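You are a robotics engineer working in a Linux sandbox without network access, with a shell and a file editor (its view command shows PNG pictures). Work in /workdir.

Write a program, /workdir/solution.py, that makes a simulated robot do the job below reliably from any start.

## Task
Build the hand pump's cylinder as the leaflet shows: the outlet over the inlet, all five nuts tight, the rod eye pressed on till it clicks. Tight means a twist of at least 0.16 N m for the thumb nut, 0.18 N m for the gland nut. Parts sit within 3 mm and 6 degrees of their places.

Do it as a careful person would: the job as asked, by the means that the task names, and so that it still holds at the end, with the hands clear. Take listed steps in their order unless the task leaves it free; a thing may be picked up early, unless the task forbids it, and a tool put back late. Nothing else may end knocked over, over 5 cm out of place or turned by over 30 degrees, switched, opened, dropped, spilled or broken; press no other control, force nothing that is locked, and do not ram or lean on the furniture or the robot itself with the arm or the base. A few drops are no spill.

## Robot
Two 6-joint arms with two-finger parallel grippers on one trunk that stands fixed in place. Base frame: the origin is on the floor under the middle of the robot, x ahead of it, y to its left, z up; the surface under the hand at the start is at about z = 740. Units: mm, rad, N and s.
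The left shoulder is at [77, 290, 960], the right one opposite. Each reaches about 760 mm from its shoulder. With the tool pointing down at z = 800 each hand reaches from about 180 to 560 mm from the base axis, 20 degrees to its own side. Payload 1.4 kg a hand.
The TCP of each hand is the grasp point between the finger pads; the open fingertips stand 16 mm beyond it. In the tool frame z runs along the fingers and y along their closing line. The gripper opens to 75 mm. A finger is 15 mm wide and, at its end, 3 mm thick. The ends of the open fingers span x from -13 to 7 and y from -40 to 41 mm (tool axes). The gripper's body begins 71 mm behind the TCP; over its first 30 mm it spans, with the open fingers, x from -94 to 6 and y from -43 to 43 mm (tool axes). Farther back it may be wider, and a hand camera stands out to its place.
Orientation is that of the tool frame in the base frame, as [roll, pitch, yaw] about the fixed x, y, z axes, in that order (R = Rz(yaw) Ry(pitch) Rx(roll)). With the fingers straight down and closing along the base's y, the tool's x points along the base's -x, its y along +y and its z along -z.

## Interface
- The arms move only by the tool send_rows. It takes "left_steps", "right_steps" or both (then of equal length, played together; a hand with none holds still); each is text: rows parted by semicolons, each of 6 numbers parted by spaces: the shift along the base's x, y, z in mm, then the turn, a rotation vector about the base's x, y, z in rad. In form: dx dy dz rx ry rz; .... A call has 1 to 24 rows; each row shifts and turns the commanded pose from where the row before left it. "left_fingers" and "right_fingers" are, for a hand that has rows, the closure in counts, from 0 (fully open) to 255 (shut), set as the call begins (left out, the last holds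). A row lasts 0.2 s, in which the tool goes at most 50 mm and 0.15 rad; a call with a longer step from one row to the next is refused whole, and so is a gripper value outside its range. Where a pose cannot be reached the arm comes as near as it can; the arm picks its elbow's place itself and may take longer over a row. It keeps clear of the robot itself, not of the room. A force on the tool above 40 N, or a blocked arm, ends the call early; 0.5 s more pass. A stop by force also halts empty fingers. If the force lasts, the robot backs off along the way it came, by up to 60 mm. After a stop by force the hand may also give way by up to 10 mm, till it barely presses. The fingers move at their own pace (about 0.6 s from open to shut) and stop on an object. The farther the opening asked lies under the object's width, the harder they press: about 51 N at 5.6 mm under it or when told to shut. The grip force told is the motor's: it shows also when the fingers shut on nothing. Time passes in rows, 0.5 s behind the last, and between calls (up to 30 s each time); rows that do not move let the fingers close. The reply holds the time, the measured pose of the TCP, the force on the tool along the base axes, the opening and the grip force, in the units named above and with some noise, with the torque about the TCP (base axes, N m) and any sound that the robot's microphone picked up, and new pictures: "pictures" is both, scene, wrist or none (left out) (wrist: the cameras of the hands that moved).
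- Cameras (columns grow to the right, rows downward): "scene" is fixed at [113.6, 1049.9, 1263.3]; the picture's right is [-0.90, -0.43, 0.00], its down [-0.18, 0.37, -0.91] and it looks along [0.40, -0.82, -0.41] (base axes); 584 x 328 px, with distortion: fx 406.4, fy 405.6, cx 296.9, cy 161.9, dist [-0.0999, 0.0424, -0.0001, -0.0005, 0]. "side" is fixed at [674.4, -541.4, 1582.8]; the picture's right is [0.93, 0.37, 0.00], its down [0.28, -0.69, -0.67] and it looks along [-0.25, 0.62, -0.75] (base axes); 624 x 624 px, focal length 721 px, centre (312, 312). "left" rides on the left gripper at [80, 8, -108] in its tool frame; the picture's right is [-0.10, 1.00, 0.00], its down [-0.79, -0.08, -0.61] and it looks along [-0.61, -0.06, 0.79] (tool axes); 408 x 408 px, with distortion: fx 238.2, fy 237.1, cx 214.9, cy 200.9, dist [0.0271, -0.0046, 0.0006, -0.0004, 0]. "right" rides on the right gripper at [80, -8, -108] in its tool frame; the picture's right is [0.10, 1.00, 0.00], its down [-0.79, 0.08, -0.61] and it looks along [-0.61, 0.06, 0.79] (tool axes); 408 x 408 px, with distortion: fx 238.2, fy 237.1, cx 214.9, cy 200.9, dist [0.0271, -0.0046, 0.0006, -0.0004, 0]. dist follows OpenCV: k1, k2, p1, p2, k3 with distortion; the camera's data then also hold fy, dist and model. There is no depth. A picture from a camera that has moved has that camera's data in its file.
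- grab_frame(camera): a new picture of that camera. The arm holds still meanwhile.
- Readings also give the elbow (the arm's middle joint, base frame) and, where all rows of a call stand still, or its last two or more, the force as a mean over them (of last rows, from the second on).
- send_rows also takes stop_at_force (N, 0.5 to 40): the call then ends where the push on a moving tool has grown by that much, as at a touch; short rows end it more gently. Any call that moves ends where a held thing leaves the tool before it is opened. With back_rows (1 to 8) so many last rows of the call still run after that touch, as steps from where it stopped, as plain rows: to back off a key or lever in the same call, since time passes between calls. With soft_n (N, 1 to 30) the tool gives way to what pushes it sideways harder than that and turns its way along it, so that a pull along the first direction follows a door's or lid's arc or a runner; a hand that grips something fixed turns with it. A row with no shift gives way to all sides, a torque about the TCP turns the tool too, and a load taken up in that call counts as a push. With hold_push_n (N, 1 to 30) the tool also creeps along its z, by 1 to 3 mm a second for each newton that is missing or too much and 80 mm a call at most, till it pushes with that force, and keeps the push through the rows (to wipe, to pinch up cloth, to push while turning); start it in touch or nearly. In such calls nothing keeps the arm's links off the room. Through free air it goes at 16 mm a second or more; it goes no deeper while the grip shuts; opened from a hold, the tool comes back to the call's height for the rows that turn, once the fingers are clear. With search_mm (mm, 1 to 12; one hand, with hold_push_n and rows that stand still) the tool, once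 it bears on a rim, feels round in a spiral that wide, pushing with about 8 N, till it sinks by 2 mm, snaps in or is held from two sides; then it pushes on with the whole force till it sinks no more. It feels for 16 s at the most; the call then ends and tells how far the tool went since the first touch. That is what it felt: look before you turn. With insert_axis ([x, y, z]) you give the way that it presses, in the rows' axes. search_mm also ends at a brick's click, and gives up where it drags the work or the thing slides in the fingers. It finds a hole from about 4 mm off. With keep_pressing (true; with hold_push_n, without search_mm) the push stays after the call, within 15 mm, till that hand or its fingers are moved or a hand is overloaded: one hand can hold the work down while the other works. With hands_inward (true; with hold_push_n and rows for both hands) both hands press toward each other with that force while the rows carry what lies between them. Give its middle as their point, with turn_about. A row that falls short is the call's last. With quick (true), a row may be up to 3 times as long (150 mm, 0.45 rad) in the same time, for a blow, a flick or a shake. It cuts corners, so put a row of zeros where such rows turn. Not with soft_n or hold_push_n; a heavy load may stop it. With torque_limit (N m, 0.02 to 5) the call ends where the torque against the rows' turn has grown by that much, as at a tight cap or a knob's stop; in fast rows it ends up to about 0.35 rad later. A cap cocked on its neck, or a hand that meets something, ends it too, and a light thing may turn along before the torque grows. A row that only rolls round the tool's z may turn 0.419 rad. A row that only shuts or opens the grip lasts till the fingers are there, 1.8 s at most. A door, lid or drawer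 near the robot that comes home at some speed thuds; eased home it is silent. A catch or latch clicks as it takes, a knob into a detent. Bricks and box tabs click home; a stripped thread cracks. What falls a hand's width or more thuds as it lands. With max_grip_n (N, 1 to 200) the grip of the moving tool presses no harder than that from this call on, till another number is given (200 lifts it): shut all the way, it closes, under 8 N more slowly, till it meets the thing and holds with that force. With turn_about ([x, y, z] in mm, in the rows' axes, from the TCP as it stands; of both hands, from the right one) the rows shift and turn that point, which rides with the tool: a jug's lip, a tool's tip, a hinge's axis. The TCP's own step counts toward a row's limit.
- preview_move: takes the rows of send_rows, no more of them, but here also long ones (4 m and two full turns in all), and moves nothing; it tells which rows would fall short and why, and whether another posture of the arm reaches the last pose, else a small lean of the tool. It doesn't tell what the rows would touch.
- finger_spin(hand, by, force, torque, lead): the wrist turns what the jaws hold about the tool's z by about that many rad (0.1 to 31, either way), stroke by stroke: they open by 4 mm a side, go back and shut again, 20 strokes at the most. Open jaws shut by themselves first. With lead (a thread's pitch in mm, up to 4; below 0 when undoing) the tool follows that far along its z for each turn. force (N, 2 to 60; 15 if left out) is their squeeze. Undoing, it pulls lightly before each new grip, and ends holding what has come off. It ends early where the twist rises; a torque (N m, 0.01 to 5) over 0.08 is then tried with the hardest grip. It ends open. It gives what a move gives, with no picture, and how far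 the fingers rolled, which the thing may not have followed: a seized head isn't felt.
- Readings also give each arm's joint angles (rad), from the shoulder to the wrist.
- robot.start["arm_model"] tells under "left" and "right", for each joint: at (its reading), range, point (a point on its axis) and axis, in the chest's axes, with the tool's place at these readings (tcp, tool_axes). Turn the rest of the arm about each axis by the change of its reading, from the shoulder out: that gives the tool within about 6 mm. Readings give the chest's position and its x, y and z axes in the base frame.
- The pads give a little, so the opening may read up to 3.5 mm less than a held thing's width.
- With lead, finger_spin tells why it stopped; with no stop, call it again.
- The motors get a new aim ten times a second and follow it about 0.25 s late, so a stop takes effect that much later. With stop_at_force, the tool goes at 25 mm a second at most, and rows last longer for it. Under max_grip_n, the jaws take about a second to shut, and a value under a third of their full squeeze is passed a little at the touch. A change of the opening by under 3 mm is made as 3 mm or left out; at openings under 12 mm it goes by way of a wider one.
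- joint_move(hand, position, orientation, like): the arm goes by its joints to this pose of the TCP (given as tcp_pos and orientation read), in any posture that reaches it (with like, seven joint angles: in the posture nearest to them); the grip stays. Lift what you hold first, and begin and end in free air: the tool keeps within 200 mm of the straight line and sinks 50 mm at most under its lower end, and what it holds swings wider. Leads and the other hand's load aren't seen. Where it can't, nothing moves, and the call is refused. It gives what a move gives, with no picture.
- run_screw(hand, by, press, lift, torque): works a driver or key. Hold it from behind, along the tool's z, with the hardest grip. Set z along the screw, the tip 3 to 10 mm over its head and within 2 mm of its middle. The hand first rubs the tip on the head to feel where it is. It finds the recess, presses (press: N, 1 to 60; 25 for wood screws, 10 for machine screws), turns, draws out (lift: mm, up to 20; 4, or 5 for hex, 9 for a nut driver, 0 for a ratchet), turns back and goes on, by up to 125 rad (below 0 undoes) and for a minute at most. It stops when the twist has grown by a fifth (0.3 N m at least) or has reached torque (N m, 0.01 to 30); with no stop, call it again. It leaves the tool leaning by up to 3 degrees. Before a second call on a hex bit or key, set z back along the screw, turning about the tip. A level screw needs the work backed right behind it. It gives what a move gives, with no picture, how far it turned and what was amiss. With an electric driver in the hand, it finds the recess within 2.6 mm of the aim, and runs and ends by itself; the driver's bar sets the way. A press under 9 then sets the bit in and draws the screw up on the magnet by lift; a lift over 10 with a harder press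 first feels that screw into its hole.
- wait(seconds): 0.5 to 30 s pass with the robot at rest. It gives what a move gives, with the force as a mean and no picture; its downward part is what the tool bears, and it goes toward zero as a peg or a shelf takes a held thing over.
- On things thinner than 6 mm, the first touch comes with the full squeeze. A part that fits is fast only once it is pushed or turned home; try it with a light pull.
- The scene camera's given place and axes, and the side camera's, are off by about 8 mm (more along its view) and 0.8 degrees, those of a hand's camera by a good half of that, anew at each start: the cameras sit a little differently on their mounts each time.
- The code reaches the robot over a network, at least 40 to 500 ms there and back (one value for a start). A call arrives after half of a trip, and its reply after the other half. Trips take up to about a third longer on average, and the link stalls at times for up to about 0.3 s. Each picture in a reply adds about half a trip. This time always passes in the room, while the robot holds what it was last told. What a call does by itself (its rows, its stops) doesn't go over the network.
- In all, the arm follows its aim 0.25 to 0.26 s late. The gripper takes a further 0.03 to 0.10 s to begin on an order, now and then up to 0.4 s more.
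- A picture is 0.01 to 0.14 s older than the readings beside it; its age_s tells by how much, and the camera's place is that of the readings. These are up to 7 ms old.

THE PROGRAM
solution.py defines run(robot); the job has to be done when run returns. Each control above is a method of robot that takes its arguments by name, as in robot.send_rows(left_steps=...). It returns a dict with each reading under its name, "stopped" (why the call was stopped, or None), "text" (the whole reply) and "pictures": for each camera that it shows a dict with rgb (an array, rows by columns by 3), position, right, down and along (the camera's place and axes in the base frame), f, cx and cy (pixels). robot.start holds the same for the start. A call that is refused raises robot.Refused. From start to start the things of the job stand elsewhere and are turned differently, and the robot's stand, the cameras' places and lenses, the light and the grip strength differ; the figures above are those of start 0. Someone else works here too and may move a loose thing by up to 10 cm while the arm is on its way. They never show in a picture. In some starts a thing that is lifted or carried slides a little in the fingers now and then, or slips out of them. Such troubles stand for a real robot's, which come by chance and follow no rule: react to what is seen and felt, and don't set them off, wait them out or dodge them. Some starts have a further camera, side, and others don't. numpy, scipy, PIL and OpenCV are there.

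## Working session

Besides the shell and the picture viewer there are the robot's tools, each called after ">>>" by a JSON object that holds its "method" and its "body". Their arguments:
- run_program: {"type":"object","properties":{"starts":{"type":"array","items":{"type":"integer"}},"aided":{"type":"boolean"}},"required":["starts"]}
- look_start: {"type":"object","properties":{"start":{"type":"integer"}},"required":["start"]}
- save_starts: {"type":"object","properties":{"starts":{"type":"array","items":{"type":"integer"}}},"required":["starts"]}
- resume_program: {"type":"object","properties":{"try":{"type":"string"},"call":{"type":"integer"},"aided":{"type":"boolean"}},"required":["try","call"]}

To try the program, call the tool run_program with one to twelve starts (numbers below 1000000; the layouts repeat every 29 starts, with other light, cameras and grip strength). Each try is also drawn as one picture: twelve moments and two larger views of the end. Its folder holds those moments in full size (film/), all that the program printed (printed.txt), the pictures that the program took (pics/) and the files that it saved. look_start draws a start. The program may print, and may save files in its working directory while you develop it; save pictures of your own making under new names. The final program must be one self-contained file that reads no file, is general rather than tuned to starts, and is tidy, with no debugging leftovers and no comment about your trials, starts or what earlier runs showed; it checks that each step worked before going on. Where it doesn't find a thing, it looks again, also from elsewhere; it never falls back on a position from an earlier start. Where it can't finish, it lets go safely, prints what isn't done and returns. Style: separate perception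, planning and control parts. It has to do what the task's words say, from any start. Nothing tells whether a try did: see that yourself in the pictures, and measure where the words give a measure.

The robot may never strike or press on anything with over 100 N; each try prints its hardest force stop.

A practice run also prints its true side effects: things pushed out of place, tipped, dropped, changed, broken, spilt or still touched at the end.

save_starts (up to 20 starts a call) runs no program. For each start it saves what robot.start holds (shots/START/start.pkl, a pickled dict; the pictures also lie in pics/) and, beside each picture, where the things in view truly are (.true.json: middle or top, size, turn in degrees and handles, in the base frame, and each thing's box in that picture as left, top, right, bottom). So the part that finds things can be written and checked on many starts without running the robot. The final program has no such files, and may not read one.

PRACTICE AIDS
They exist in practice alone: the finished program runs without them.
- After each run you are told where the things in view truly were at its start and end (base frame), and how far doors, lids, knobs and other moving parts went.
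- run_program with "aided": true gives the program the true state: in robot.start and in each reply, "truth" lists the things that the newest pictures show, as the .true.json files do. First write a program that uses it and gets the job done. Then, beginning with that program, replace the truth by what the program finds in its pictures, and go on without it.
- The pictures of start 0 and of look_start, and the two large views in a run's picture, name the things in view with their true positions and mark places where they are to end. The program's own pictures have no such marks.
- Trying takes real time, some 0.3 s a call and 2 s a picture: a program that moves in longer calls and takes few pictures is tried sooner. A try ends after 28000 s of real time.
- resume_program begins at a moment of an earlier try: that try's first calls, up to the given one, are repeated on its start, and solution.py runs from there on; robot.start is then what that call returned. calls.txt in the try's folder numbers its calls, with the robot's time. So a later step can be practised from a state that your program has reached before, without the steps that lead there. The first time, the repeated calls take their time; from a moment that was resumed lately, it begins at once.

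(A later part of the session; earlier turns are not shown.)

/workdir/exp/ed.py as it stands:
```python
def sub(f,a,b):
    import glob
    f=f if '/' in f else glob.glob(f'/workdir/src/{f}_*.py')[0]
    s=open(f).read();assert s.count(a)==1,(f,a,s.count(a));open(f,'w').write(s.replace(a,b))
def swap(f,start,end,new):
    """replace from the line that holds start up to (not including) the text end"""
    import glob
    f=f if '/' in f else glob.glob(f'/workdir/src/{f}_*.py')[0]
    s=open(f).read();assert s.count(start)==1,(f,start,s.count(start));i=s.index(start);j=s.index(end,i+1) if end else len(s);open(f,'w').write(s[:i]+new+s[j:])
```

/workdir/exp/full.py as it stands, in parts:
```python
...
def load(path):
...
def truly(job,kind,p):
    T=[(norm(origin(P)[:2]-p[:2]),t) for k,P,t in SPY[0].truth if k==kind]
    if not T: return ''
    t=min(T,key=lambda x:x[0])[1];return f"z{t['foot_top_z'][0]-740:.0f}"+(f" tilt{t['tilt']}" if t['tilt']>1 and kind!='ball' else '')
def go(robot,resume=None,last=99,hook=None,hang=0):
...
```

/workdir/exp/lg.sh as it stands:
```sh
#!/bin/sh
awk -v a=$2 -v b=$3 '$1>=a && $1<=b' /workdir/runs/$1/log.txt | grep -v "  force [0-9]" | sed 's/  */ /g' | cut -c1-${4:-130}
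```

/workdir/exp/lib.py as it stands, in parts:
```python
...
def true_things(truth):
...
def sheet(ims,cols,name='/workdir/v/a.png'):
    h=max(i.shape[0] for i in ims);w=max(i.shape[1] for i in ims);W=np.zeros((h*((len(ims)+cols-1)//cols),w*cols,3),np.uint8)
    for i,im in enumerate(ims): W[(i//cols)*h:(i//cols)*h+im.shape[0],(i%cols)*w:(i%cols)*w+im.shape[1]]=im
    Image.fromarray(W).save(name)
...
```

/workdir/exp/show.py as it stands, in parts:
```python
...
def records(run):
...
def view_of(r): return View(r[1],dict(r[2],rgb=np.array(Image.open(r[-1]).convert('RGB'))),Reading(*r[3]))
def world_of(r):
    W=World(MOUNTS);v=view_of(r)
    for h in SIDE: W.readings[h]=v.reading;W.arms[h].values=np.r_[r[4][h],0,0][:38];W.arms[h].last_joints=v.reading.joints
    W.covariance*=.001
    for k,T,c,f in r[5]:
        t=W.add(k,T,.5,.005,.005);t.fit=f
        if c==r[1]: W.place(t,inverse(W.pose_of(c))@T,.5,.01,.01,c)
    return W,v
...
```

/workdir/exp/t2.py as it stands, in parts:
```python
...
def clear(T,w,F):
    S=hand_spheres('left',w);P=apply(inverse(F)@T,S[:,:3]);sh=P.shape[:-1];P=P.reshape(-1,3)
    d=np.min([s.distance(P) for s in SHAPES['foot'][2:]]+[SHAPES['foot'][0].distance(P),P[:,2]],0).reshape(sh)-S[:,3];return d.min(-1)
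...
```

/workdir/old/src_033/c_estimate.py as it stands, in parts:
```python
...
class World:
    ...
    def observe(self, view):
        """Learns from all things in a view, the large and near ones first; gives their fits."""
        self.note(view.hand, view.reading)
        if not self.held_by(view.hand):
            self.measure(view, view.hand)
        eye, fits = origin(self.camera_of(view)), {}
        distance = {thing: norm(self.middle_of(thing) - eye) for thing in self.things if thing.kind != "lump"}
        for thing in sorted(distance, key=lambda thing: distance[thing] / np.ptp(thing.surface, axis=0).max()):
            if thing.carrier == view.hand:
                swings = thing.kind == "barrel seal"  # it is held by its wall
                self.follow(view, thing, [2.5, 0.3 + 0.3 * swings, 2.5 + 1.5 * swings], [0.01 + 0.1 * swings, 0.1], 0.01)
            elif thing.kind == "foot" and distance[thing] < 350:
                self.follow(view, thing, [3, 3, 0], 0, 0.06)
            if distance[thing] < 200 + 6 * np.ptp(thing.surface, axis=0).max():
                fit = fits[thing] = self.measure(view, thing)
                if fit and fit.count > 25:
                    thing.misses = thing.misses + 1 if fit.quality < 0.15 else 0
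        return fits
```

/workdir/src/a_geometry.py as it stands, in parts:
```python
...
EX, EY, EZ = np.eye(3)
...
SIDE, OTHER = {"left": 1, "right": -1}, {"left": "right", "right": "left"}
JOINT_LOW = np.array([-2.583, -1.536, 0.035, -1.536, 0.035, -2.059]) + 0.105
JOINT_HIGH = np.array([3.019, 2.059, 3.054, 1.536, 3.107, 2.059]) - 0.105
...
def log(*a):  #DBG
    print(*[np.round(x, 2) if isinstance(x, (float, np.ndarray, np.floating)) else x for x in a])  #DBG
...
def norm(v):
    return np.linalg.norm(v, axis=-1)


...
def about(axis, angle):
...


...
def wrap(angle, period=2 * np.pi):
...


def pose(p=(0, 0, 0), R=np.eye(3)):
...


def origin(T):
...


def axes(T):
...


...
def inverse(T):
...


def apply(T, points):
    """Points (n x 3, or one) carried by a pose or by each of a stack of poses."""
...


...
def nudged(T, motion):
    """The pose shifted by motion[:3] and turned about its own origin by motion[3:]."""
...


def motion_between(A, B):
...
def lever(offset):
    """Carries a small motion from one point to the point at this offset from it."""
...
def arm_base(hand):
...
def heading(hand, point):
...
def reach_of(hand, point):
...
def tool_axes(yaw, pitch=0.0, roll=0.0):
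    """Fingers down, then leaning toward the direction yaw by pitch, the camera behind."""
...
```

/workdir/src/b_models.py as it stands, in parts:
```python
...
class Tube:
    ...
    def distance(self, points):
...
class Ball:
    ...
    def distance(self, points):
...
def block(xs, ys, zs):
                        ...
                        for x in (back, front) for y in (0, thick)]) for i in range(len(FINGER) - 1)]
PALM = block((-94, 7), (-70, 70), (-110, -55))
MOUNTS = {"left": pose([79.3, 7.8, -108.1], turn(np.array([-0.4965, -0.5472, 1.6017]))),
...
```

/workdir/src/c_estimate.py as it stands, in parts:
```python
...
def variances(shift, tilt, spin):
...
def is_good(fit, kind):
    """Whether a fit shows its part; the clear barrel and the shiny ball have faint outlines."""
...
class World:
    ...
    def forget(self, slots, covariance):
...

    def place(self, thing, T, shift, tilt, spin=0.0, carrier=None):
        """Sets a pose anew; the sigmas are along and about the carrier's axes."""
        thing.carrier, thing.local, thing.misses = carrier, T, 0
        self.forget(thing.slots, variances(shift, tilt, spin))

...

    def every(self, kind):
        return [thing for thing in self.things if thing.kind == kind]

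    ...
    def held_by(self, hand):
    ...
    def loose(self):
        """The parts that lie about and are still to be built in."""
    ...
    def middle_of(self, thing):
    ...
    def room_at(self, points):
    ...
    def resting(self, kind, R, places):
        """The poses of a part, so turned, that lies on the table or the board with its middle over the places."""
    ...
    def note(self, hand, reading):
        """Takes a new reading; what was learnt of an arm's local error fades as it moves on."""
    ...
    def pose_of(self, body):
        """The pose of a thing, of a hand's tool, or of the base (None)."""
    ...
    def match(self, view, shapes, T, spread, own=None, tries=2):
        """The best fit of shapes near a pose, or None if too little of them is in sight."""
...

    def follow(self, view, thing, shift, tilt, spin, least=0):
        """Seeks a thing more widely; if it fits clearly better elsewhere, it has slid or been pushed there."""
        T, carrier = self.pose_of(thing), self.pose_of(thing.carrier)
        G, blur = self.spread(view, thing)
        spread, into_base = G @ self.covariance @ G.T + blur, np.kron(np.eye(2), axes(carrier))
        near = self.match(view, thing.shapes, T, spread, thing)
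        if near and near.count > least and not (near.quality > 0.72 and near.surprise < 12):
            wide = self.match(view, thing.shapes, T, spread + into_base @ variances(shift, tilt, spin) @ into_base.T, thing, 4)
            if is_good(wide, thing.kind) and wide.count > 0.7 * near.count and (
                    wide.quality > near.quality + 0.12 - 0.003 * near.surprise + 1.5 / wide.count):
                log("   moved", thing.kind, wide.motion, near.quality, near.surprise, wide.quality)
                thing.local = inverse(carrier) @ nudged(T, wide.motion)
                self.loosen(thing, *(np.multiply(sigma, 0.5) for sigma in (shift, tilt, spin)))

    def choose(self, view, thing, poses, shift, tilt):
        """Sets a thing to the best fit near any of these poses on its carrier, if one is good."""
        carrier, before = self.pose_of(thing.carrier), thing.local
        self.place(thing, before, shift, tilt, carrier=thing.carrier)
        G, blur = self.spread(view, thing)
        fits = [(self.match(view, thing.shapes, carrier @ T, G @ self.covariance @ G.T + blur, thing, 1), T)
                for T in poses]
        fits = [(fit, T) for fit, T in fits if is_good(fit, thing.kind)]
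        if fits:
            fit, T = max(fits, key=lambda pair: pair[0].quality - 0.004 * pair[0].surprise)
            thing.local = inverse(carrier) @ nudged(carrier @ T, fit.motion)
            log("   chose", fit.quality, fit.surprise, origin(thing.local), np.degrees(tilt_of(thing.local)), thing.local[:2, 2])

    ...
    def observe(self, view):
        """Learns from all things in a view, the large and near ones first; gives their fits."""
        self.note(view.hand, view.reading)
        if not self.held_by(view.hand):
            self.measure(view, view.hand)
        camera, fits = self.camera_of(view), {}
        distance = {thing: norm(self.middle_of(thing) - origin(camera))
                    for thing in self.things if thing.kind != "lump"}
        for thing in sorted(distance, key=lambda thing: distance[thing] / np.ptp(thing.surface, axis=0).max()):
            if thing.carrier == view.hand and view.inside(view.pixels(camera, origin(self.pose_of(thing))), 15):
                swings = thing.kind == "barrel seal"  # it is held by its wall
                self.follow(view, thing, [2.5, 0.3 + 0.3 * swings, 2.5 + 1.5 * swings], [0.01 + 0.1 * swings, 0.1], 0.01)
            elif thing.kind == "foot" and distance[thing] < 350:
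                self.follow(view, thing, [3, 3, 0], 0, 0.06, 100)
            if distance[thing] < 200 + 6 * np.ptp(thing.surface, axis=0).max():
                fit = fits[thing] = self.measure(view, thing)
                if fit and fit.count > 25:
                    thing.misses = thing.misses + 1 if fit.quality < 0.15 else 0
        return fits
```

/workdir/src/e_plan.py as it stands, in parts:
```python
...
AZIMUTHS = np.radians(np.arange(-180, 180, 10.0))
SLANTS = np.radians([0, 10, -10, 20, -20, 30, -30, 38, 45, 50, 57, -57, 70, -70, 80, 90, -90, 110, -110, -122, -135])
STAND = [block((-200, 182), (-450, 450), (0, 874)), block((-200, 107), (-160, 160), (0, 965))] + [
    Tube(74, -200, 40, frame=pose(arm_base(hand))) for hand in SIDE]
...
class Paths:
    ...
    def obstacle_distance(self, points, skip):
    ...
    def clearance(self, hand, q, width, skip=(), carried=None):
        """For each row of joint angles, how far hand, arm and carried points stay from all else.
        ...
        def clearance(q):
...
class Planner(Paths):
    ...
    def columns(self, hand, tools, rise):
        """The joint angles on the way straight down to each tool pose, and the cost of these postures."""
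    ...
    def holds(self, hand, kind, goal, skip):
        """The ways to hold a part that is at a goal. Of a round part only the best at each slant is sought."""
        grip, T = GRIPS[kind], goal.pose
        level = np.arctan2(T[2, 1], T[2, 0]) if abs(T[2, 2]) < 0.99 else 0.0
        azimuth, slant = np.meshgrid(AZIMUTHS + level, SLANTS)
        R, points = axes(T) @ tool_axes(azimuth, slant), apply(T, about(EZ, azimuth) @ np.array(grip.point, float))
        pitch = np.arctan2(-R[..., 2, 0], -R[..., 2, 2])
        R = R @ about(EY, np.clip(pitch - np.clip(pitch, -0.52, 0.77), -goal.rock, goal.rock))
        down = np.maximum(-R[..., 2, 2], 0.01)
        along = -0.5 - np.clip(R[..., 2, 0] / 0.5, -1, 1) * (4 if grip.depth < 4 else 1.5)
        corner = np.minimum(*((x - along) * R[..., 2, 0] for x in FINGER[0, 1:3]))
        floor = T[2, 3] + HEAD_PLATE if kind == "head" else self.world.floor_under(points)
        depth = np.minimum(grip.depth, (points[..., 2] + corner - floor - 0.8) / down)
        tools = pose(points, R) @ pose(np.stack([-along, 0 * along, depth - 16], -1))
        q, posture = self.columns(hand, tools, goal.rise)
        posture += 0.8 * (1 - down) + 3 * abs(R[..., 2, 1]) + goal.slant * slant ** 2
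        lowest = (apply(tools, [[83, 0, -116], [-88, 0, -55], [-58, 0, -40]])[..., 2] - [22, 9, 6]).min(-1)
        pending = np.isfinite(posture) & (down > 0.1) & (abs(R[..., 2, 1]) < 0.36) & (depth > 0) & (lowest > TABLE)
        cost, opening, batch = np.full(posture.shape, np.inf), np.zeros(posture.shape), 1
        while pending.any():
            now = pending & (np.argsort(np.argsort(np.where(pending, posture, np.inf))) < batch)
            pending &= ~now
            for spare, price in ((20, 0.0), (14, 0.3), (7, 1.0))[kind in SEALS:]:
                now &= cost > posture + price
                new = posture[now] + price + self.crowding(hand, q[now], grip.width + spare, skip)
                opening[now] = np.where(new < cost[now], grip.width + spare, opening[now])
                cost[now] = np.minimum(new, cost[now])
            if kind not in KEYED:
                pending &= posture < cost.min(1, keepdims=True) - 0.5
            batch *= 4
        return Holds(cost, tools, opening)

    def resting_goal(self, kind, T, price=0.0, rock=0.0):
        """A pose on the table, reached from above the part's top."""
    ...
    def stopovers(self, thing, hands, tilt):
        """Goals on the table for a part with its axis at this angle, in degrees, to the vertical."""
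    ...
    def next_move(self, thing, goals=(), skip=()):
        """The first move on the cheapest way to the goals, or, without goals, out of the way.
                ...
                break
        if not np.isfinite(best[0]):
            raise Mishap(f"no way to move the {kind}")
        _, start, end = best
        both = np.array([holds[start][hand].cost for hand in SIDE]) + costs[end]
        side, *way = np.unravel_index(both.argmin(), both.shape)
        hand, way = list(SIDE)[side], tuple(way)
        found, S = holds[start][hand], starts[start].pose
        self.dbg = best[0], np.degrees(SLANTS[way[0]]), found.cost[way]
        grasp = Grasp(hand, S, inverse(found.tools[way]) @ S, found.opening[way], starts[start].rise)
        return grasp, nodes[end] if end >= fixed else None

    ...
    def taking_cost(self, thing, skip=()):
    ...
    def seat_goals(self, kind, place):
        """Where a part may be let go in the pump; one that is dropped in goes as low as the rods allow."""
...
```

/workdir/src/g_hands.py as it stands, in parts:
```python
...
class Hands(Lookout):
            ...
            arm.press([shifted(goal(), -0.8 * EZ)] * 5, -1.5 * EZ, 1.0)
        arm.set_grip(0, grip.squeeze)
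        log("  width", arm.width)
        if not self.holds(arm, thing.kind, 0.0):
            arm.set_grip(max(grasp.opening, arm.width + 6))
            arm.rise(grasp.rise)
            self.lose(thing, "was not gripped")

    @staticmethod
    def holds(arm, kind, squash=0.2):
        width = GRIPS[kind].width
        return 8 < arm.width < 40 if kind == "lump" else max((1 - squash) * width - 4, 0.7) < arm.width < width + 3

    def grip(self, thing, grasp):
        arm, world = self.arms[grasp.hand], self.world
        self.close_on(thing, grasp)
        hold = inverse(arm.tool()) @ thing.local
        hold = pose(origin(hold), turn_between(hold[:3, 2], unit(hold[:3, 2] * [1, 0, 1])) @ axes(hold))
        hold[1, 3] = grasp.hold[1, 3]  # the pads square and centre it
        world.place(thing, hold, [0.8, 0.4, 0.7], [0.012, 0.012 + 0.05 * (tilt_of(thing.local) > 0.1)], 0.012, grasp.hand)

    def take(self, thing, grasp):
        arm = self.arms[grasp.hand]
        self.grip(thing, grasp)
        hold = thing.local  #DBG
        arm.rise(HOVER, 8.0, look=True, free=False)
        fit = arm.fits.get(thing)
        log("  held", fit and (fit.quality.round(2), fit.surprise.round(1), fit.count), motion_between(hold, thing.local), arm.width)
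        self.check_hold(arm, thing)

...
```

```bash
cd /workdir/exp; export OMP_NUM_THREADS=1; cat ed.py; grep -n -A6 "^def lever" ../src/a_geometry.py; cat > e1.py <<'E'
from ed import *
sub('b','''PALM = block(''','''PADS = 11 * EZ  # where the fingers bear on a part
PALM = block(''')
swap('c','''    def place(self, thing, T, shift''','''    def every(self''','''    @staticmethod
    def play(thing, shift, tilt, spin):
        """A spread of a thing's pose, along and about its carrier's axes; in a hand it turns about the pads."""
        G = lever((origin(thing.local) - PADS) * (thing.carrier in SIDE))
        return G @ variances(shift, tilt, spin) @ G.T

    def place(self, thing, T, shift, tilt, spin=0.0, carrier=None):
        thing.carrier, thing.local, thing.misses = carrier, T, 0
        self.forget(thing.slots, self.play(thing, shift, tilt, spin))

    def loosen(self, thing, shift, tilt=0.0, spin=0.0):
        self.covariance[thing.slots, thing.slots] += self.play(thing, shift, tilt, spin)

''')
swap('c','''    def follow(self''','''    def choose(self''','''    def follow(self, view, thing, play, slides=(0,), least=0):
        """Seeks a thing more widely, also down its axis; if it fits clearly better elsewhere, it has got there."""
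        T, carrier = self.pose_of(thing), self.pose_of(thing.carrier)
        G, blur = self.spread(view, thing)
        spread, into_base = G @ self.covariance @ G.T + blur, np.kron(np.eye(2), axes(carrier))
        near = self.match(view, thing.shapes, T, spread, thing)
        if near is None or near.count <= least or (near.quality > 0.72 and near.surprise < 12):
            return
        best, better = near.quality + 0.12 - 0.003 * near.surprise, None
        for start in (T @ pose(-slide * EZ) for slide in slides):
            wide = self.match(view, thing.shapes, start, spread + into_base @ play @ into_base.T, thing, 4)
            if is_good(wide, thing.kind) and wide.count > 0.65 * near.count and wide.quality - 1.5 / wide.count > best:
                best, better = wide.quality - 1.5 / wide.count, nudged(start, wide.motion)
        if better is not None:
            log("   moved", thing.kind, motion_between(T, better), near.quality, near.surprise, best)
            thing.local = inverse(carrier) @ better
            self.covariance[thing.slots, thing.slots] += play / 4

''')
swap('c','''            if thing.carrier == view.hand and view.inside''','''            if distance[thing] < 200''','''            if thing.carrier == view.hand:
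                swings = thing.kind == "barrel seal"  # it is held by its wall
                play = self.play(thing, [2.5, 0.3 + 0.3 * swings, 2.5], [0.01 + 0.1 * swings, 0.1], 0.01 + 0.06 * swings)
                self.follow(view, thing, play, range(0, 25, 8) if thing.kind == "piston" else (0,))
            elif thing.kind == "foot" and distance[thing] < 350:
                self.follow(view, thing, variances([3, 3, 0], 0, 0.06), least=100)
''')
E
PYTHONPATH=. python e1.py; cat > q33.py <<'E'
"""replay the filter: run kind from to"""
from show import *
run,kind,a,b=sys.argv[1],sys.argv[2].replace('_',' '),int(sys.argv[3]),int(sys.argv[4]);piv=float(sys.argv[5]) if len(sys.argv)>5 else .005
M=[]
lib.log=lambda *x:M.append(f'M{x[1][:3]} {x[3]:.2f}>{x[5]:.2f}')
R=[r for r in records(run) if a<=r[0]<=b];W,v=world_of(R[0]);W.covariance[:76,:76]*=3;th=W.the(kind);F=None
for r in R:
    v=view_of(r);W.note(v.hand,v.reading);W.loosen(th,.15,[.005,piv],.005);M.clear();t0=time.time();fit=W.observe(v)[th]
    old=[T for k,T,c,f in r[5] if k==kind][0];tr=[t for k,P,t in true_things(r[6]) if k==kind]
    def box(T): p=apply(T,SURFACE[kind]);return np.r_[(p.min(0)+p.max(0))[:2]/2,p[:,2].min()]
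    c=np.r_[tr[0]['centre'][:2],tr[0]['foot_top_z'][0]] if tr else np.nan
    print(r[0],'old',(box(old)-c).round(),'new',(box(W.pose_of(th))-c).round(),f'{fit.quality:.2f} {fit.count}',*M,f'{time.time()-t0:.1f}s')
E
python q33.py 041_start26 barrel 368 420; python q33.py 041_start20 piston 84 97
```

```text
def sub(f,a,b):
    import glob
    f=f if '/' in f else glob.glob(f'/workdir/src/{f}_*.py')[0]
    s=open(f).read();assert s.count(a)==1,(f,a,s.count(a));open(f,'w').write(s.replace(a,b))
def swap(f,start,end,new):
    """replace from the line that holds start up to (not including) the text end"""
    import glob
    f=f if '/' in f else glob.glob(f'/workdir/src/{f}_*.py')[0]
    s=open(f).read();assert s.count(start)==1,(f,start,s.count(start));i=s.index(start);j=s.index(end,i+1) if end else len(s);open(f,'w').write(s[:i]+new+s[j:])
126:def lever(offset):
127-    """Carries a small motion from one point to the point at this offset from it."""
128-    L = np.eye(6)
129-    L[:3, 3:] = -skew(offset)
130-    return L
131-
132-
368 old [ 1. -1.  0.] new [ 1. -1.  0.] 0.77 211 0.4s
369 old [1. 0. 0.] new [ 1. -0.  0.] 0.78 214 0.3s
372 old [ 1. -0.  0.] new [ 1. -0.  0.] 0.74 214 0.3s
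375 old [ 1. -0.  0.] new [ 1. -1.  0.] 0.78 215 Mbar 0.62>0.77 0.4s
378 old [-0.  0.  1.] new [-0. -0.  1.] 0.79 218 Mbar 0.65>0.78 0.4s
381 old [-0. -1.  1.] new [-0. -1.  1.] 0.82 215 Mbar 0.58>0.82 0.4s
382 old [4. 0. 0.] new [ 0. -0.  1.] 0.84 209 Mbar 0.45>0.83 0.4s
383 old [10. -0.  1.] new [ 2. -2.  1.] 0.70 213 Mbar 0.50>0.64 0.4s
385 old [ 9. -1.  2.] new [ 0. -2.  1.] 0.58 208 0.4s
386 old [10. -2. -2.] new [ 1. -1.  1.] 0.84 209 0.4s
388 old [10. -2. -3.] new [-0. -1.  0.] 0.87 208 0.3s
389 old [11. -2. -1.] new [ 1. -0.  2.] 0.85 208 0.3s
392 old [12. -2. -3.] new [ 0. -0.  1.] 0.87 208 0.3s
395 old [12. -2. -2.] new [ 0. -1.  1.] 0.86 206 0.3s
398 old [12. -2. -3.] new [ 0. -0.  1.] 0.85 206 0.3s
401 old [13. -2. -2.] new [ 0. -1.  1.] 0.73 206 0.3s
404 old [12. -2. -3.] new [-0. -0.  1.] 0.85 206 0.3s
405 old [12. -2. -3.] new [-0. -0.  1.] 0.87 206 0.3s
406 old [13. -2. -2.] new [ 0. -1.  1.] 0.86 209 0.3s
407 old [12. -3. -2.] new [-0. -1.  1.] 0.87 207 0.3s
408 old [13. -2. -2.] new [-0. -0.  1.] 0.85 206 0.3s
411 old [12. -2. -2.] new [-1. -0.  1.] 0.81 210 0.3s
414 old [13. -1. -3.] new [-0.  0.  1.] 0.85 210 0.3s
417 old [12. -2. -2.] new [-1. -1.  1.] 0.84 209 0.3s
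418 old [13. -2. -2.] new [ 0. -0.  1.] 0.85 210 0.3s
419 old [14. -3. -3.] new [ 1. -1.  1.] 0.80 208 0.3s
420 old [13. -2. -3.] new [-1. -1.  1.] 0.81 208 0.3s
84 old [-1.  8. 21.] new [0. 7. 1.] 0.77 144 Mpis 0.55>0.77 0.4s
85 old [-2.  6. 22.] new [0. 4. 3.] 0.81 145 0.2s
89 old [12. 18. 23.] new [-11.  -5.   3.] 0.83 115 Mpis 0.40>0.82 0.3s
93 old [34. 12. 14.] new [-19.  -1. -18.] 0.86 66 Mpis 0.51>0.76 0.4s
97 old [39. 18. 12.] new [-13.  -2. -20.] 0.73 62 0.2s
```

```bash
cd /workdir/exp; export OMP_NUM_THREADS=1; cat > q34.py <<'E'
"""replay held phases; print the follow events"""
from show import *
import re
M=[]
lib.log=lambda *x:M.append(f'{x[1]} {x[2].round(2)} {x[3]:.2f}>{x[5]:.2f}') if x[1]!='foot' else None
for run in sys.argv[2:]:
  W=None;n=0;prev=None
  for r in records(run):
    held=[k for k,T,c,f in r[5] if c==r[1]]
    if not held or held[0] not in sys.argv[1].replace('_',' ').split(','): W=None;continue
    if W is None or prev!=(held,r[1]): W,v=world_of(r);W.covariance[:76,:76]*=3;th=W.held_by(r[1])[0];k=0
    prev=held,r[1];k+=1
    if k>14: continue
    v=view_of(r);W.note(v.hand,v.reading);W.loosen(th,.15,.005,.005);M.clear();fit=W.observe(v)[th];n+=1
    old=[T for k_,T,c,f in r[5] if c==r[1]][0];d=origin(W.pose_of(th))-origin(old)
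    if M or norm(d)>3: print(run,r[0],th.kind,d.round(),*M)
  print(run,n)
E
(python q34.py piston,barrel_seal,barrel,head 041_start13 041_start16 041_start21 041_start25 > /tmp/o1 &  python q34.py piston,barrel_seal,barrel,head 041_start23 041_start24 041_start28 035_start8 >/tmp/o2; wait); cat /tmp/o1 /tmp/o2 | sed 's/  */ /g' | head -50
```

```text
041_start13 182 piston [ 3. -1. -4.]
041_start13 183 piston [ 3. -1. -4.]
041_start13 234 head [ 4. -0. 1.]
041_start13 235 head [ 3. -0. 1.]
041_start13 238 head [ 3. -1. 1.]
041_start13 239 head [ 3. -1. 1.]
041_start13 240 head [ 3. -1. 1.]
041_start13 241 head [ 3. -1. 0.]
041_start13 242 head [ 3. -1. -0.]
041_start13 243 head [ 4. -1. -0.]
041_start13 244 head [ 4. -1. -0.]
041_start13 245 head [ 4. -1. 0.]
041_start13 49
041_start16 143 barrel seal [4. 2. 0.] barrel seal [ 4.44 2.49 0.45 -0.02 -0.01 0.05] 0.46>0.77
041_start16 144 barrel seal [4. 3. 0.]
041_start16 225 piston [ 23. -12. -7.] piston [ 20.24 -11.82 -7.93 -0.07 -0.13 0.02] 0.38>0.53
041_start16 226 piston [ 24. -13. -7.]
041_start16 227 piston [ 24. -13. -7.]
041_start16 51
041_start21 50
041_start25 56
041_start23 274 piston [ 7. -2. -25.] piston [ 7.56 -2.19 -25.73 -0.03 -0.11 -0. ] 0.49>0.63
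041_start23 317 head [-0. 3. -1.]
041_start23 51
041_start24 58
041_start28 151 barrel [-6. 1. 0.] barrel [-5.83 1.28 0.29 0.01 0.05 0. ] 0.45>0.66
041_start28 152 barrel [-6. 1. 1.]
041_start28 153 barrel [-6. 1. 1.]
041_start28 154 barrel [-6. 1. 1.]
041_start28 55
035_start8 276 piston [ 0. -0. -1.] piston [-3.29 0.26 3.19 -0.01 -0.04 -0. ] 0.46>0.59
035_start8 48
```

```bash
cd /workdir/exp; export OMP_NUM_THREADS=1; cat > q35.py <<'E'
from full import *
from show import records,world_of
lib.log=lambda *a:None
n,k,job=load('../runs/041_start20/ck_226.pkl');W=job.world;P=job.planner
p=W.the('piston');print(origin(p.local),p.local[:3,2],[(t.kind,W.middle_of(t).round()) for t in W.loose() if norm(W.middle_of(t)-W.middle_of(p))<200])
g=P.resting_goal('piston',p.local)
for h in SIDE:
    print(h,dict(zip(np.degrees(SLANTS).round().astype(int).tolist(),P.holds(h,'piston',g,[p]).cost.min(1).round(1).tolist())))
fx=W.fixtures;W.fixtures=[];print(P.holds('left','piston',g,[p]).cost.min(1));W.fixtures=fx
print([s.corners.round() for s in fx])
for s in P.stopovers(p,['left'],0)+P.seat_goals('piston',np.zeros(3)): print(origin(s.pose),P.holds('left','piston',s,[p]).cost.min(1).round(1))
E
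python q35.py
```

```text
[465.36 436.52 764.43] [ 0.95  0.3  -0.13] [('head', array([464., 335., 757.])), ('thumb nut', array([383., 420., 747.])), ('piston', array([542., 461., 754.]))]
left {0: inf, 10: inf, -10: inf, 20: inf, -20: inf, 30: inf, -30: inf, 38: inf, 45: inf, 50: inf, 57: inf, -57: inf, 70: inf, -70: inf, 80: inf, 90: inf, -90: inf, 110: inf, -110: inf, -122: inf, -135: inf}
right {0: inf, 10: inf, -10: inf, 20: inf, -20: inf, 30: inf, -30: inf, 38: inf, 45: inf, 50: inf, 57: inf, -57: inf, 70: inf, -70: inf, 80: inf, 90: inf, -90: inf, 110: inf, -110: inf, -122: inf, -135: inf}
[inf inf inf inf inf inf inf inf inf inf inf inf inf inf inf inf inf inf inf inf inf]
[array([[ 738.,   52.,  740.],
       [ 738.,  500.,  740.],
       [ 836.,   52., 1010.],
       [ 836.,  500., 1010.],
       [ 944.,   52.,  740.],
       [ 944.,  500.,  740.]])]
[514. 456. 740.] [inf inf 1.2 0.1 0.8 0.1 0.8 0.2 0.3 0.3 0.4 1.3 0.6 1.6 0.8 inf inf inf inf inf inf]
[394.  36. 740.] [0.7 0.1 0.6 0.1 0.6 0.1 0.8 0.2 0.3 0.3 0.4 1.3 0.6 1.7 1.2 inf inf inf inf inf inf]
[562. 420. 740.] [inf inf inf 0.1 1.6 0.1 0.9 0.2 0.3 0.3 0.4 1.3 0.6 1.7 0.7 inf inf inf inf inf inf]
[562. 360. 740.] [inf inf inf 0.1 1.  0.1 1.  0.2 0.3 0.3 0.4 1.4 0.6 1.7 0.8 inf inf inf inf inf inf]
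[375.99 204.95 784.06] [inf inf inf 0.8 inf 0.7 2.1 1.1 1.5 1.9 2.4 3.9 4.2 5.3 5.5 inf inf inf inf inf inf]
```

```bash
cd /workdir/exp; export OMP_NUM_THREADS=1; cat > q35.py <<'E'
from full import *
lib.log=lambda *a:None
n,k,job=load('../runs/041_start20/ck_226.pkl');W=job.world;P=job.planner
p=W.the('piston');g=P.resting_goal('piston',p.local);H=P.holds('left','piston',g,[p]);print(g.rise,apply(p.local,[0,0,135]),apply(p.local,[0,0,163]))
q,c=P.columns('left',H.tools,g.rise);print(c.min(1).round(1))
i=list(np.degrees(SLANTS).round()).index(90);a=np.isfinite(c[i]);print(a.sum(),H.tools[i][a][:,2,:].round(2),P.clearance('left',q[i][a][:,0],30,[p]))
E
python q35.py; python show.py 041_start16 225 225r; cp ../v/a.png ../v/b.png; python show.py 041_start23 274 274r; python -c "
from lib import *
sheet([np.array(Image.open(f'/workdir/v/{n}.png'))[:300] for n in 'ba'],2)"
```

```text
63.23834532073499 [593.07 476.82 747.41] [619.56 485.18 743.88]
[inf inf inf inf inf inf inf inf inf inf inf inf inf inf inf inf inf inf inf 1.3 1.7]
0 [] []
```

View /workdir/v/a.png

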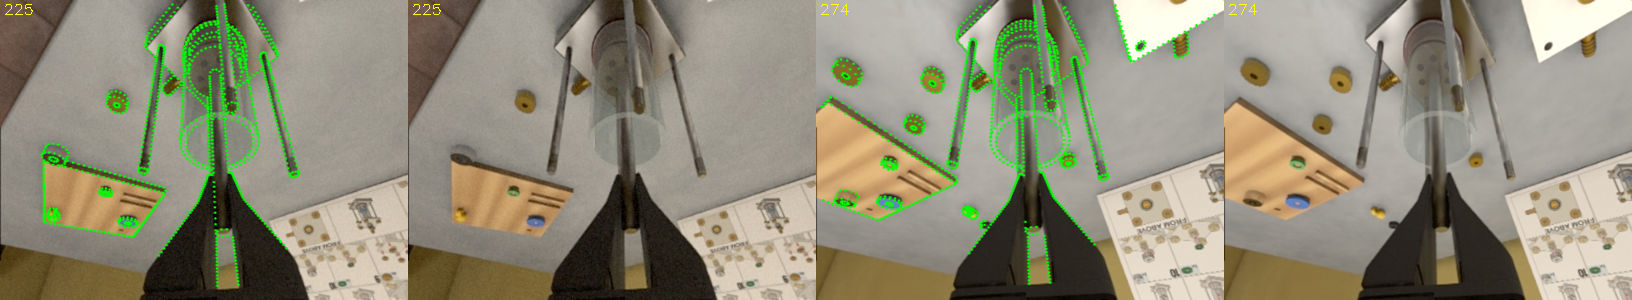

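```bash
cd /workdir/exp; export OMP_NUM_THREADS=1; cat >> q35.py <<'E'
print(arm_base('left'),JOINT_LOW,JOINT_HIGH)
for s in (90,110,-110,-122):
  i=list(np.degrees(SLANTS).round()).index(s)
  for j in (0,18): print(s,j,H.tools[i,j,:3,2],H.tools[i,j,:3,0],q[i,j,0],q[i,j,3])
E
python q35.py | tail -9; grep -n -A8 "^def tool_axes" ../src/a_geometry.py
```

```text
[ 60. 300. 960.] [-2.48 -1.43  0.14 -1.43  0.14 -1.95] [2.91 1.95 2.95 1.43 3.   1.95]
90 0 [-0.12 -0.04 -0.99] [-0.95 -0.3   0.13] [nan nan nan nan nan nan] [nan nan nan nan nan nan]
90 18 [0.12 0.04 0.99] [-0.95 -0.3   0.13] [nan nan nan nan nan nan] [nan nan nan nan nan nan]
110 0 [ 0.21  0.07 -0.98] [-0.93 -0.29 -0.22] [nan nan nan nan nan nan] [nan nan nan nan nan nan]
110 18 [0.44 0.14 0.89] [-0.85 -0.27  0.46] [nan nan nan nan nan nan] [nan nan nan nan nan nan]
-110 0 [0.44 0.14 0.89] [ 0.85  0.27 -0.46] [nan nan nan nan nan nan] [nan nan nan nan nan nan]
-110 18 [ 0.21  0.07 -0.98] [0.93 0.29 0.22] [-0.32  1.    1.31  0.61  1.57  3.16] [-0.31  0.89  1.25  0.78  1.57  3.16]
-122 0 [0.6  0.19 0.77] [ 0.74  0.23 -0.63] [-0.32  2.29  0.47 -2.07  1.55  0.03] [-0.32  1.88  1.1  -2.3   1.55  0.03]
-122 18 [ 0.4   0.13 -0.91] [0.87 0.27 0.42] [-0.32  0.91  1.62  0.18  1.56  3.16] [-0.32  0.76  1.59  0.35  1.56  3.16]
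152:def tool_axes(yaw, pitch=0.0, roll=0.0):
153-    """Fingers down, then leaning toward the direction yaw by pitch, the camera behind."""
154-    return about(EZ, yaw) @ about(EY, -np.asarray(pitch)) @ about(EZ, roll) @ FINGERS_DOWN
155-
156-
157-def chain(hand, q):
158-    """A point on each joint's axis, each axis, and the tool's pose."""
159-    s, q = SIDE[hand], np.moveaxis(np.asarray(q, float), -1, 0)
160-    R1 = about(EZ, -s * q[0])
```

```bash
cd /workdir/exp; export OMP_NUM_THREADS=1; PYTHONPATH=. python - <<'E'
from ed import *
sub('e','''SLANTS = np.radians([0, 10, -10, 20, -20, 30, -30, 38, 45, 50, 57, -57, 70, -70, 80, 90, -90, 110, -110, -122, -135])''',
'''SLANTS = np.radians([0, 10, -10, 20, -20, 30, -30, 38, 45, 50, 57, -57, 70, -70, 80, 90, -90,
                     110, -110, 122, -122, 135, -135])''')
E
cat > q36.py <<'E'
from full import *
lib.log=lambda *a:None
rng=np.random.default_rng(int(sys.argv[2]));kind=sys.argv[1];out=[]
for d in sorted(glob.glob('../runs/037_start*')+glob.glob('../runs/041_start2*')):
    cks=sorted(glob.glob(d+'/ck_*.pkl'),key=lambda p:int(p.split('_')[-1][:-4]))
    if len(cks)<3: continue
    n,k,job=load(cks[2]);W=job.world;P=job.planner
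    if not W.every(kind): continue
    p=W.the(kind);o=origin(p.local).copy();s=f"{d[-2:]} r{min(reach_of(h,o) for h in SIDE):.0f}:"
    for i in range(3):
        for _ in range(30):
            a=rng.uniform(0,6.3);R=about(EZ,a)@about(EY,np.radians(RESTS[kind][1]));p.local=W.resting(kind,R,o+about(EZ,a)@EX*(MIDDLE[kind][2]+25))
            pts=apply(p.local,p.surface)
            if P.obstacle_distance(pts[pts[:,2]>745],[p]).min()>1 and W.room_at(pts).min()>5: break
        t0=time.time()
        try: g,so=P.next_move(p,P.seat_goals(kind,np.zeros(3)));s+=f" {P.dbg[0]:.0f}"
        except Mishap: s+=f" NO(r{min(reach_of(h,W.middle_of(p)) for h in SIDE):.0f} a{np.degrees(wrap(a-heading('left' if o[1]>0 else 'right',o))):.0f} {P.taking_cost(p):.0f},{P.taking_cost(p,W.loose()):.0f})"
    out.append(s)
print(kind,' | '.join(out))
E
time (python q36.py piston 1 > /tmp/o1 & python q36.py barrel 2 > /tmp/o2; wait); cat /tmp/o1 /tmp/o2
```

```text
piston 10 r503: NO(r609 a-4 inf,inf) 12 NO(r609 a-4 inf,inf) | 12 r216: 5 9 6 | 13 r345: 7 9 9 | 15 r501: 10 NO(r608 a3 inf,inf) NO(r607 a-4 inf,inf) | 16 r424: 5 6 9 | 17 r637: NO(r536 a-162 inf,0) NO(r706 a53 inf,inf) NO(r585 a-123 inf,1) | 18 r548: NO(r598 a-67 inf,inf) 6 NO(r644 a27 inf,inf) | 20 r428: NO(r534 a4 1,1) 6 NO(r466 a75 1,1) | 21 r221: NO(r126 a161 inf,inf) NO(r125 a162 inf,inf) 9 | 22 r502: 14 6 13 | 23 r525: 13 NO(r595 a-54 inf,inf) NO(r598 a-52 inf,inf) | 24 r544: NO(r635 a-35 inf,inf) 8 11 | 25 r636: NO(r590 a-120 inf,inf) NO(r639 a-93 inf,inf) NO(r610 a109 inf,inf) | 26 r462: 6 NO(r512 a-68 2,1) NO(r567 a-10 1,1) | 27 r642: 8 5 6 | 28 r429: 9 9 9
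barrel 10 r566: 7 7 6 | 12 r368: 6 6 6 | 13 r618: NO(r629 a-87 inf,inf) 7 7 | 15 r757: NO(r700 a136 inf,inf) 7 NO(r759 a92 inf,inf) | 16 r620: 7 11 8 | 17 r504: 6 7 7 | 18 r380: 6 6 7 | 20 r608: 11 6 6 | 21 r324: 6 6 6 | 22 r671: 8 8 6 | 23 r508: 6 6 6 | 24 r509: 6 7 7 | 25 r527: 6 6 6 | 26 r429: 5 5 6 | 27 r436: 6 6 6 | 28 r409: 6 7 6
real	0m58.637s
user	1m33.837s
sys	0m0.179s
```

```bash
cd /workdir/exp; export OMP_NUM_THREADS=1; PYTHONPATH=. python - <<'E'
from ed import *
sub('e','''        azimuth, slant = np.meshgrid(AZIMUTHS + level, SLANTS)
        R, points = axes(T) @ tool_axes(azimuth, slant), apply(T, about(EZ, azimuth) @ np.array(grip.point, float))
''','''        azimuth, slant = np.meshgrid(AZIMUTHS + level, np.r_[SLANTS, WAIST_SLANTS if kind == "piston" else []])
        waist, lying = np.arange(len(slant))[:, None] >= len(SLANTS), abs(T[2, 2]) < 0.5
        R = axes(T) @ tool_axes(azimuth, slant)
        points = apply(T, about(EZ, azimuth) @ np.array(grip.point, float) - 80 * waist[..., None] * EZ)
''')
sub('e','''        pending = np.isfinite(posture) & (down > 0.1) & (abs(R[..., 2, 1]) < 0.36) & (depth > 0) & (lowest > TABLE)
''','''        square = abs(R[..., 2, 1]) < (0.7 if lying and kind in LARGE else 0.36)
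        pending = np.isfinite(posture) & (down > 0.1) & square & (depth > 0) & (lowest > TABLE) & (lying | ~waist)
''')
sub('e','''STAND = [''','''WAIST_SLANTS = np.radians([-50, -70, -90, 70, 90, 110, 122, 135])  # a lying piston can also be taken near its body
STAND = [''')
sub('e','''np.degrees(SLANTS[way[0]]), found''','''np.degrees(np.r_[SLANTS, WAIST_SLANTS + 0.004][way[0]]), found''')
E
sed -i 's/{P.taking_cost(p,W.loose()):.0f})/{P.taking_cost(p,W.loose()):.0f} n{len(P.stopovers(p,SIDE,97))})/' q36.py; time (python q36.py piston 1 > /tmp/o1 & python q36.py barrel 2 > /tmp/o2; wait); cat /tmp/o1 /tmp/o2
```

```text
piston 10 r503: 12 10 12 | 12 r216: 5 8 6 | 13 r345: 7 9 8 | 15 r501: 9 10 10 | 16 r424: 5 6 8 | 17 r637: 9 13 NO(r585 a-123 inf,1 n32) | 18 r548: 10 6 10 | 20 r428: 14 6 13 | 21 r221: NO(r126 a161 inf,inf n32) NO(r125 a162 inf,inf n32) 8 | 22 r502: 8 6 8 | 23 r525: 9 10 10 | 24 r544: 14 8 9 | 25 r636: NO(r590 a-120 inf,2 n32) 15 11 | 26 r462: 5 9 16 | 27 r642: 7 5 6 | 28 r429: 9 9 9
barrel 10 r566: 7 7 6 | 12 r368: 6 6 6 | 13 r618: 11 7 7 | 15 r757: 9 7 NO(r759 a92 inf,inf n32) | 16 r620: 7 9 9 | 17 r504: 6 7 7 | 18 r380: 6 6 7 | 20 r608: 8 6 6 | 21 r324: 6 6 6 | 22 r671: 8 8 6 | 23 r508: 6 6 6 | 24 r509: 6 7 7 | 25 r527: 6 6 6 | 26 r429: 5 5 6 | 27 r436: 6 6 6 | 28 r409: 6 7 6
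real	1m34.560s
user	2m40.531s
sys	0m0.463s
```

```bash
cd /workdir/exp; export OMP_NUM_THREADS=1; PYTHONPATH=. python - <<'E'
from ed import *
sub('e','''        square = abs(R[..., 2, 1]) < (0.7 if lying and kind in LARGE else 0.36)
''','''        square = lean < (0.7 if lying and kind in LARGE else 0.36)
        needed = (lean >= 0.36) * (grip.width + 4 + 2 * depth * lean) / np.sqrt(1.001 - lean ** 2)  # to pass the part
''')
sub('e','''        posture += 0.8 * (1 - down) + 3 * abs(R[..., 2, 1]) + goal''','''        posture += 0.8 * (1 - down) + 3 * lean + goal''')
sub('e','''        down = np.maximum(-R[..., 2, 2], 0.01)
''','''        down, lean = np.maximum(-R[..., 2, 2], 0.01), abs(R[..., 2, 1])
''')
sub('e','''                now &= cost > posture + price
''','''                now &= (cost > posture + price) & (grip.width + spare > needed)
''')
sub('e','''            if kind not in KEYED:
                pending &=''','''            if kind not in KEYED:
                pending &=''')
E
grep -n "def \|^class" ../src/d_detect.py; sed -n '/def guess_large/,/def spots/p' ../src/d_detect.py; sed -n '/^class Sight/,/^class Finder/p' ../src/d_detect.py; ./lg.sh 041_start27 218 300 | grep -v miss | head -20
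```

```text
10:def tint(rgb):
15:def square(half, step):
20:def largest_patch(mask):
25:def middle_value(layers):
35:class Sight:
38:    def __init__(self, world, view, white, things):
54:    def distance_to(self, point):
60:    def from_above(self, image, mask, height=0.0):
68:    def contrasts(self, world):
76:    def evidence(self, shapes, poses):
86:    def colour_of(self, kind, T):
94:    def wood_rim(self):
110:def nearest_sights(sights, point, count):
115:def ranked(guesses):
119:def scan(sights, kind, poses, shapes=None):
126:def discoloured(sights, guess):
134:def attitudes(kind, tilts, step):
142:class Finder:
145:    def __init__(self, world):
148:    def sights(self, views, sought=None):
152:    def review(self, views, things):
162:    def balance(self, views):
174:    def find_board(self, views):
194:            def misfit(x):
206:    def map_table(self, views):
219:    def find_leaflet(self, level, mask):
238:    def enter(self, views, guess):
256:    def guess_large(self, views, kind, tilts=(0,), near=None):
279:    def spots(self, views):
290:    def explained(self, place):
295:    def settled(self, sights, guess):
314:    def guess_small(self, views, place):
    def guess_large(self, views, kind, tilts=(0,), near=None):
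        """The likeliest pose of a large part: first by what is round its axis, then by its corners and pipe."""
        world, shapes = self.world, SHAPES[kind]
        sights = self.sights(views, *world.every(kind))
        axial = [shape for shape in shapes if isinstance(shape, Tube) and shape.high > 9 and not origin(shape.frame).any()]
        guesses = [Guess(0.0, kind, pose())]
        for place in GRID[12::24, 12::24].reshape(-1, 3):
            places = place + square(24, 2 if tilts == (0,) else 4)
            places = places[world.table_room[cell_of(places)] > 15]
            seeing = nearest_sights(sights, place, 4)
            if len(places) and seeing and (near is None or norm((place - near)[:2]) < 220):
                best = ranked(scan(seeing, kind, world.resting(kind, R, places), axial)
                              for R in attitudes(kind, tilts, 6))[0]
                guesses.append(best._replace(score=best.score - discoloured(seeing, best)))
        if len(axial) == len(shapes) or len(guesses) < 2:
            return ranked(guesses)[0]
        best = ranked(scan(nearest_sights(sights, origin(T), 4) or sights, kind,
                           pose(origin(T) + square(6, 2), about(EZ, yaw)))
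                      for _, _, T in ranked(guesses[1:])[:10] for yaw in np.radians(np.arange(0, 90, 4)))[0]
        pipes = [shape for shape in shapes if isinstance(shape, Tube) and shape.frame[2, 2] < 0.5]
        quarters = best.pose @ pose(R=about(EZ, np.arange(4) * np.pi / 2))
        return best._replace(pose=ranked(scan(sights, kind, T[None], pipes) for T in quarters)[0].pose)

    def spots(self, views):
class Sight:
    """A view made ready for a search: its camera, its true colours, and the pixels still unexplained."""

    def __init__(self, world, view, white, things):
        self.view, self.camera, self.colours = view, world.camera_of(view), view.smooth / np.float32(white)
        self.past_hand = view.past_hand(world.arms[view.hand].mount())
        free = self.past_hand.astype(np.uint8)
        solids = [(apply(world.pose_of(thing), shape.surface(8.0)), shape.opaque and thing.kind != "board")
                  for thing in things for shape in thing.shapes]
        for points, filled in solids + [(solid.surface(30.0), True) for solid in world.fixtures]:
            ahead = (points - origin(self.camera)) @ self.camera[:3, 2] > 30
            if filled and ahead.sum() > 2:
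                cv2.fillConvexPoly(free, cv2.convexHull(view.pixels(self.camera, points[ahead]).astype(np.int32)), 0)
        for thing in (thing for thing in things if thing.kind in ("board", "barrel")):
            at = view.pixels(self.camera, bare_outline(view, self.camera, thing.shapes, world.pose_of(thing), 1).points)
            free[tuple(at[view.inside(at)].round().astype(int).T[::-1])] = 0
        self.free = ndimage.binary_erosion(free, iterations=3)
        self.clutter = cv2.GaussianBlur(view.edge_maps().max(0) * self.free / np.float32(255), (0, 0), 5)

    def distance_to(self, point):
        """How far the camera is from a point; infinite if the picture does not show it."""
        pixel, offset = self.view.pixels(self.camera, point), point - origin(self.camera)
        shown = self.view.inside(pixel, 10) and self.past_hand[int(pixel[1]), int(pixel[0])]
        return norm(offset) if shown and offset @ self.camera[:3, 2] > 30 else np.inf

    def from_above(self, image, mask, height=0.0):
        """An image's values on the grid; NaN outside the mask and where the sight is too flat."""
        pixels = self.view.pixels(self.camera, GRID + height * EZ)
        shown = (sample(mask.astype(np.float32), pixels) > 0.99) & self.view.inside(pixels)
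        values = sample(image, pixels)
        values[~shown | (norm(GRID - origin(self.camera)) > 2.4 * (self.camera[2, 3] - TABLE))] = np.nan
        return np.float16(values)

    def contrasts(self, world):
        """How much the picture changes round each pixel that shows the table."""
        fine, coarse = (cv2.GaussianBlur(self.colours, (0, 0), sigma) for sigma in (1.0, 3.0))
        pixels = np.moveaxis(np.indices(self.free.shape)[::-1, 2::4, 2::4], 0, -1)
        room = world.room_at(self.view.on_plane(self.camera, pixels, TABLE)).reshape(pixels.shape[:2])
        shown = self.free & (cv2.resize(room, self.free.shape[::-1]) > 16)
        return cv2.GaussianBlur(np.minimum(View.contrast(fine, coarse), 0.2) * shown, (0, 0), 3)

    def evidence(self, shapes, poses):
        """For like-turned poses near each other, the sum and the count of their outline's edge evidence."""
        middle = poses[len(poses) // 2]
        outline = bare_outline(self.view, self.camera, shapes, middle, 3.5)
        outline = Outline(*(rows[::1 + len(rows) // 90] for rows in outline))
        pixels = self.view.pixels(self.camera, outline.points + (origin(poses) - origin(middle))[:, None])
        at = tuple(np.moveaxis(np.clip(np.round(pixels).astype(int), 0, self.view.size - 1), -1, 0)[::-1])
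        evidence = self.view.edge_evidence(pixels, self.view.projected(self.camera, outline)[1])
        return ((evidence - 0.4 * self.clutter[at]) * self.free[at]).sum(1), self.free[at].sum(1)

    def colour_of(self, kind, T):
        """The tint of what lies at a pose, and its brightness against what is round it."""
        centre = SURFACE[kind].mean(0)
        inside, outside = (sample(self.colours, self.view.pixels(self.camera, points)[None])[0] for points in (
            apply(T, centre + (0.9 if kind == "barrel seal" else 0.75) * (SURFACE[kind] - centre)),
            apply(T, centre) + about(EZ, np.arange(20)) @ EX * (np.ptp(SURFACE[kind], axis=0).max() / 2 + 14)))
        return np.r_[np.median(tint(inside), 0), np.log((np.median(inside.max(1)) + 6) / (np.median(outside.max(1)) + 6))]

    def wood_rim(self):
        """The pixels at which the largest wood-coloured patch on the table borders on something else."""
        free = self.past_hand.copy()
        places = self.view.on_plane(self.camera, np.argwhere(free)[:, ::-1], TABLE)
        free[free] = (abs(places[:, :2] - [500, 0]) < [370, 620]).all(1)
        colours = cv2.GaussianBlur(self.colours, (0, 0), 1.0)
        wood = free & (norm((tint(colours) - [0.34, 0.42]) / [0.14, 0.22]) < 1) & (colours[..., 0] > 45)
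        patch = largest_patch(ndimage.binary_opening(wood, iterations=3))
        if not patch.any() or np.percentile(colours[patch, 0], 70) < 1.2 * np.percentile(colours[free, 2], 70):
            return np.zeros((0, 2))
        rim = cv2.findContours(patch.astype(np.uint8), cv2.RETR_EXTERNAL, cv2.CHAIN_APPROX_NONE)[0][0][:, 0]
        hull, inner = cv2.convexHull(rim), ndimage.binary_erosion(free, iterations=3)
        return np.array([p for p in rim[::4].astype(float) if inner[int(p[1]), int(p[0])]
                         and cv2.pointPolygonTest(hull, tuple(p), True) < 2.5]).reshape(-1, 2)


def nearest_sights(sights, point, count):
    nearest = sorted(sights, key=lambda sight: sight.distance_to(point))[:count]
    return [sight for sight in nearest if sight.distance_to(point) < 750]


def ranked(guesses):
    return sorted(guesses, key=lambda guess: -guess.score)


def scan(sights, kind, poses, shapes=None):
    """The best of like-turned poses, by the edges under its outline in all sights."""
    total, count = np.sum([sight.evidence(shapes or SHAPES[kind], poses) for sight in sights], 0)
    score = total / (count + 25)
    return Guess(score.max(), kind, poses[score.argmax()])


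def discoloured(sights, guess):
    """How far the colour at a guess lies from its kind's."""
    if guess.kind not in COLOURS:
        return 0.0
    colour = np.median([sight.colour_of(guess.kind, guess.pose) for sight in sights], 0)
    return norm((colour - np.clip(colour, *COLOURS[guess.kind])) * [1.5, 1, 0.5])


def attitudes(kind, tilts, step):
    """The ways a part may be turned with its axis at these angles to the vertical, in steps of degrees."""
    spins = (0, 45, 90, 135) if kind == "eye" else (0,)
    return [Rotation.from_euler("ZYZ", (azimuth, tilt, spin), degrees=True).as_matrix()
            for tilt in tilts if tilt <= 90 or kind not in TWO_WAY
            for azimuth in range(0, 360 if 0 < tilt < 180 else 1, step) for spin in spins]


class Finder:
 218 released ((0.89), (0.4), 92) [-0.02 -0.08 35.09]
 218 ===== 2 fit ('barrel',) 825.0
 218 move barrel left [ 3. 20. 0.08] from [480.84 185.75 739.71] 0 to None
 219 hover barrel ((0.64), (0.3), 195)
 222 width 52.5
 223 held ((0.7), (0.7), 207) [ 0.01 0.15 -0.25 -0. 0. 0. ] 52.5
 224 [224] stopped in row 5 (left hand): the held thing left the tool; the commanded pose is now the measured one
 225 surprise [ -4. 17. -11. -15. -13. -10.] [0.2, 0.0, 0.3]
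 225 !! the left arm was stopped on its way: stopped in row 5 (left hand): the held thing left the tool; the commanded pose is now
 225 !! the barrel slipped out of the fingers.
 230 large barrel 0 0.07 [538. 134. 740.]
 230 large barrel 90 0.14 [272.5 176. 766.7]
 232 fits [(0.31), (0.24)]
 255 large barrel 0 0.08 [ 268. -406. 740.]
 255 large barrel 90 0.26 [ 236.81 -493.99 766.7 ]
 257 fits [(0.11), (0.07)]
 257 !! the barrel was not found.
 281 large barrel 0 0.08 [296. 120. 740.]
 281 large barrel 90 0.21 [280.5 316. 766.7]
 284 fits [(0.21), (0.35)]
```

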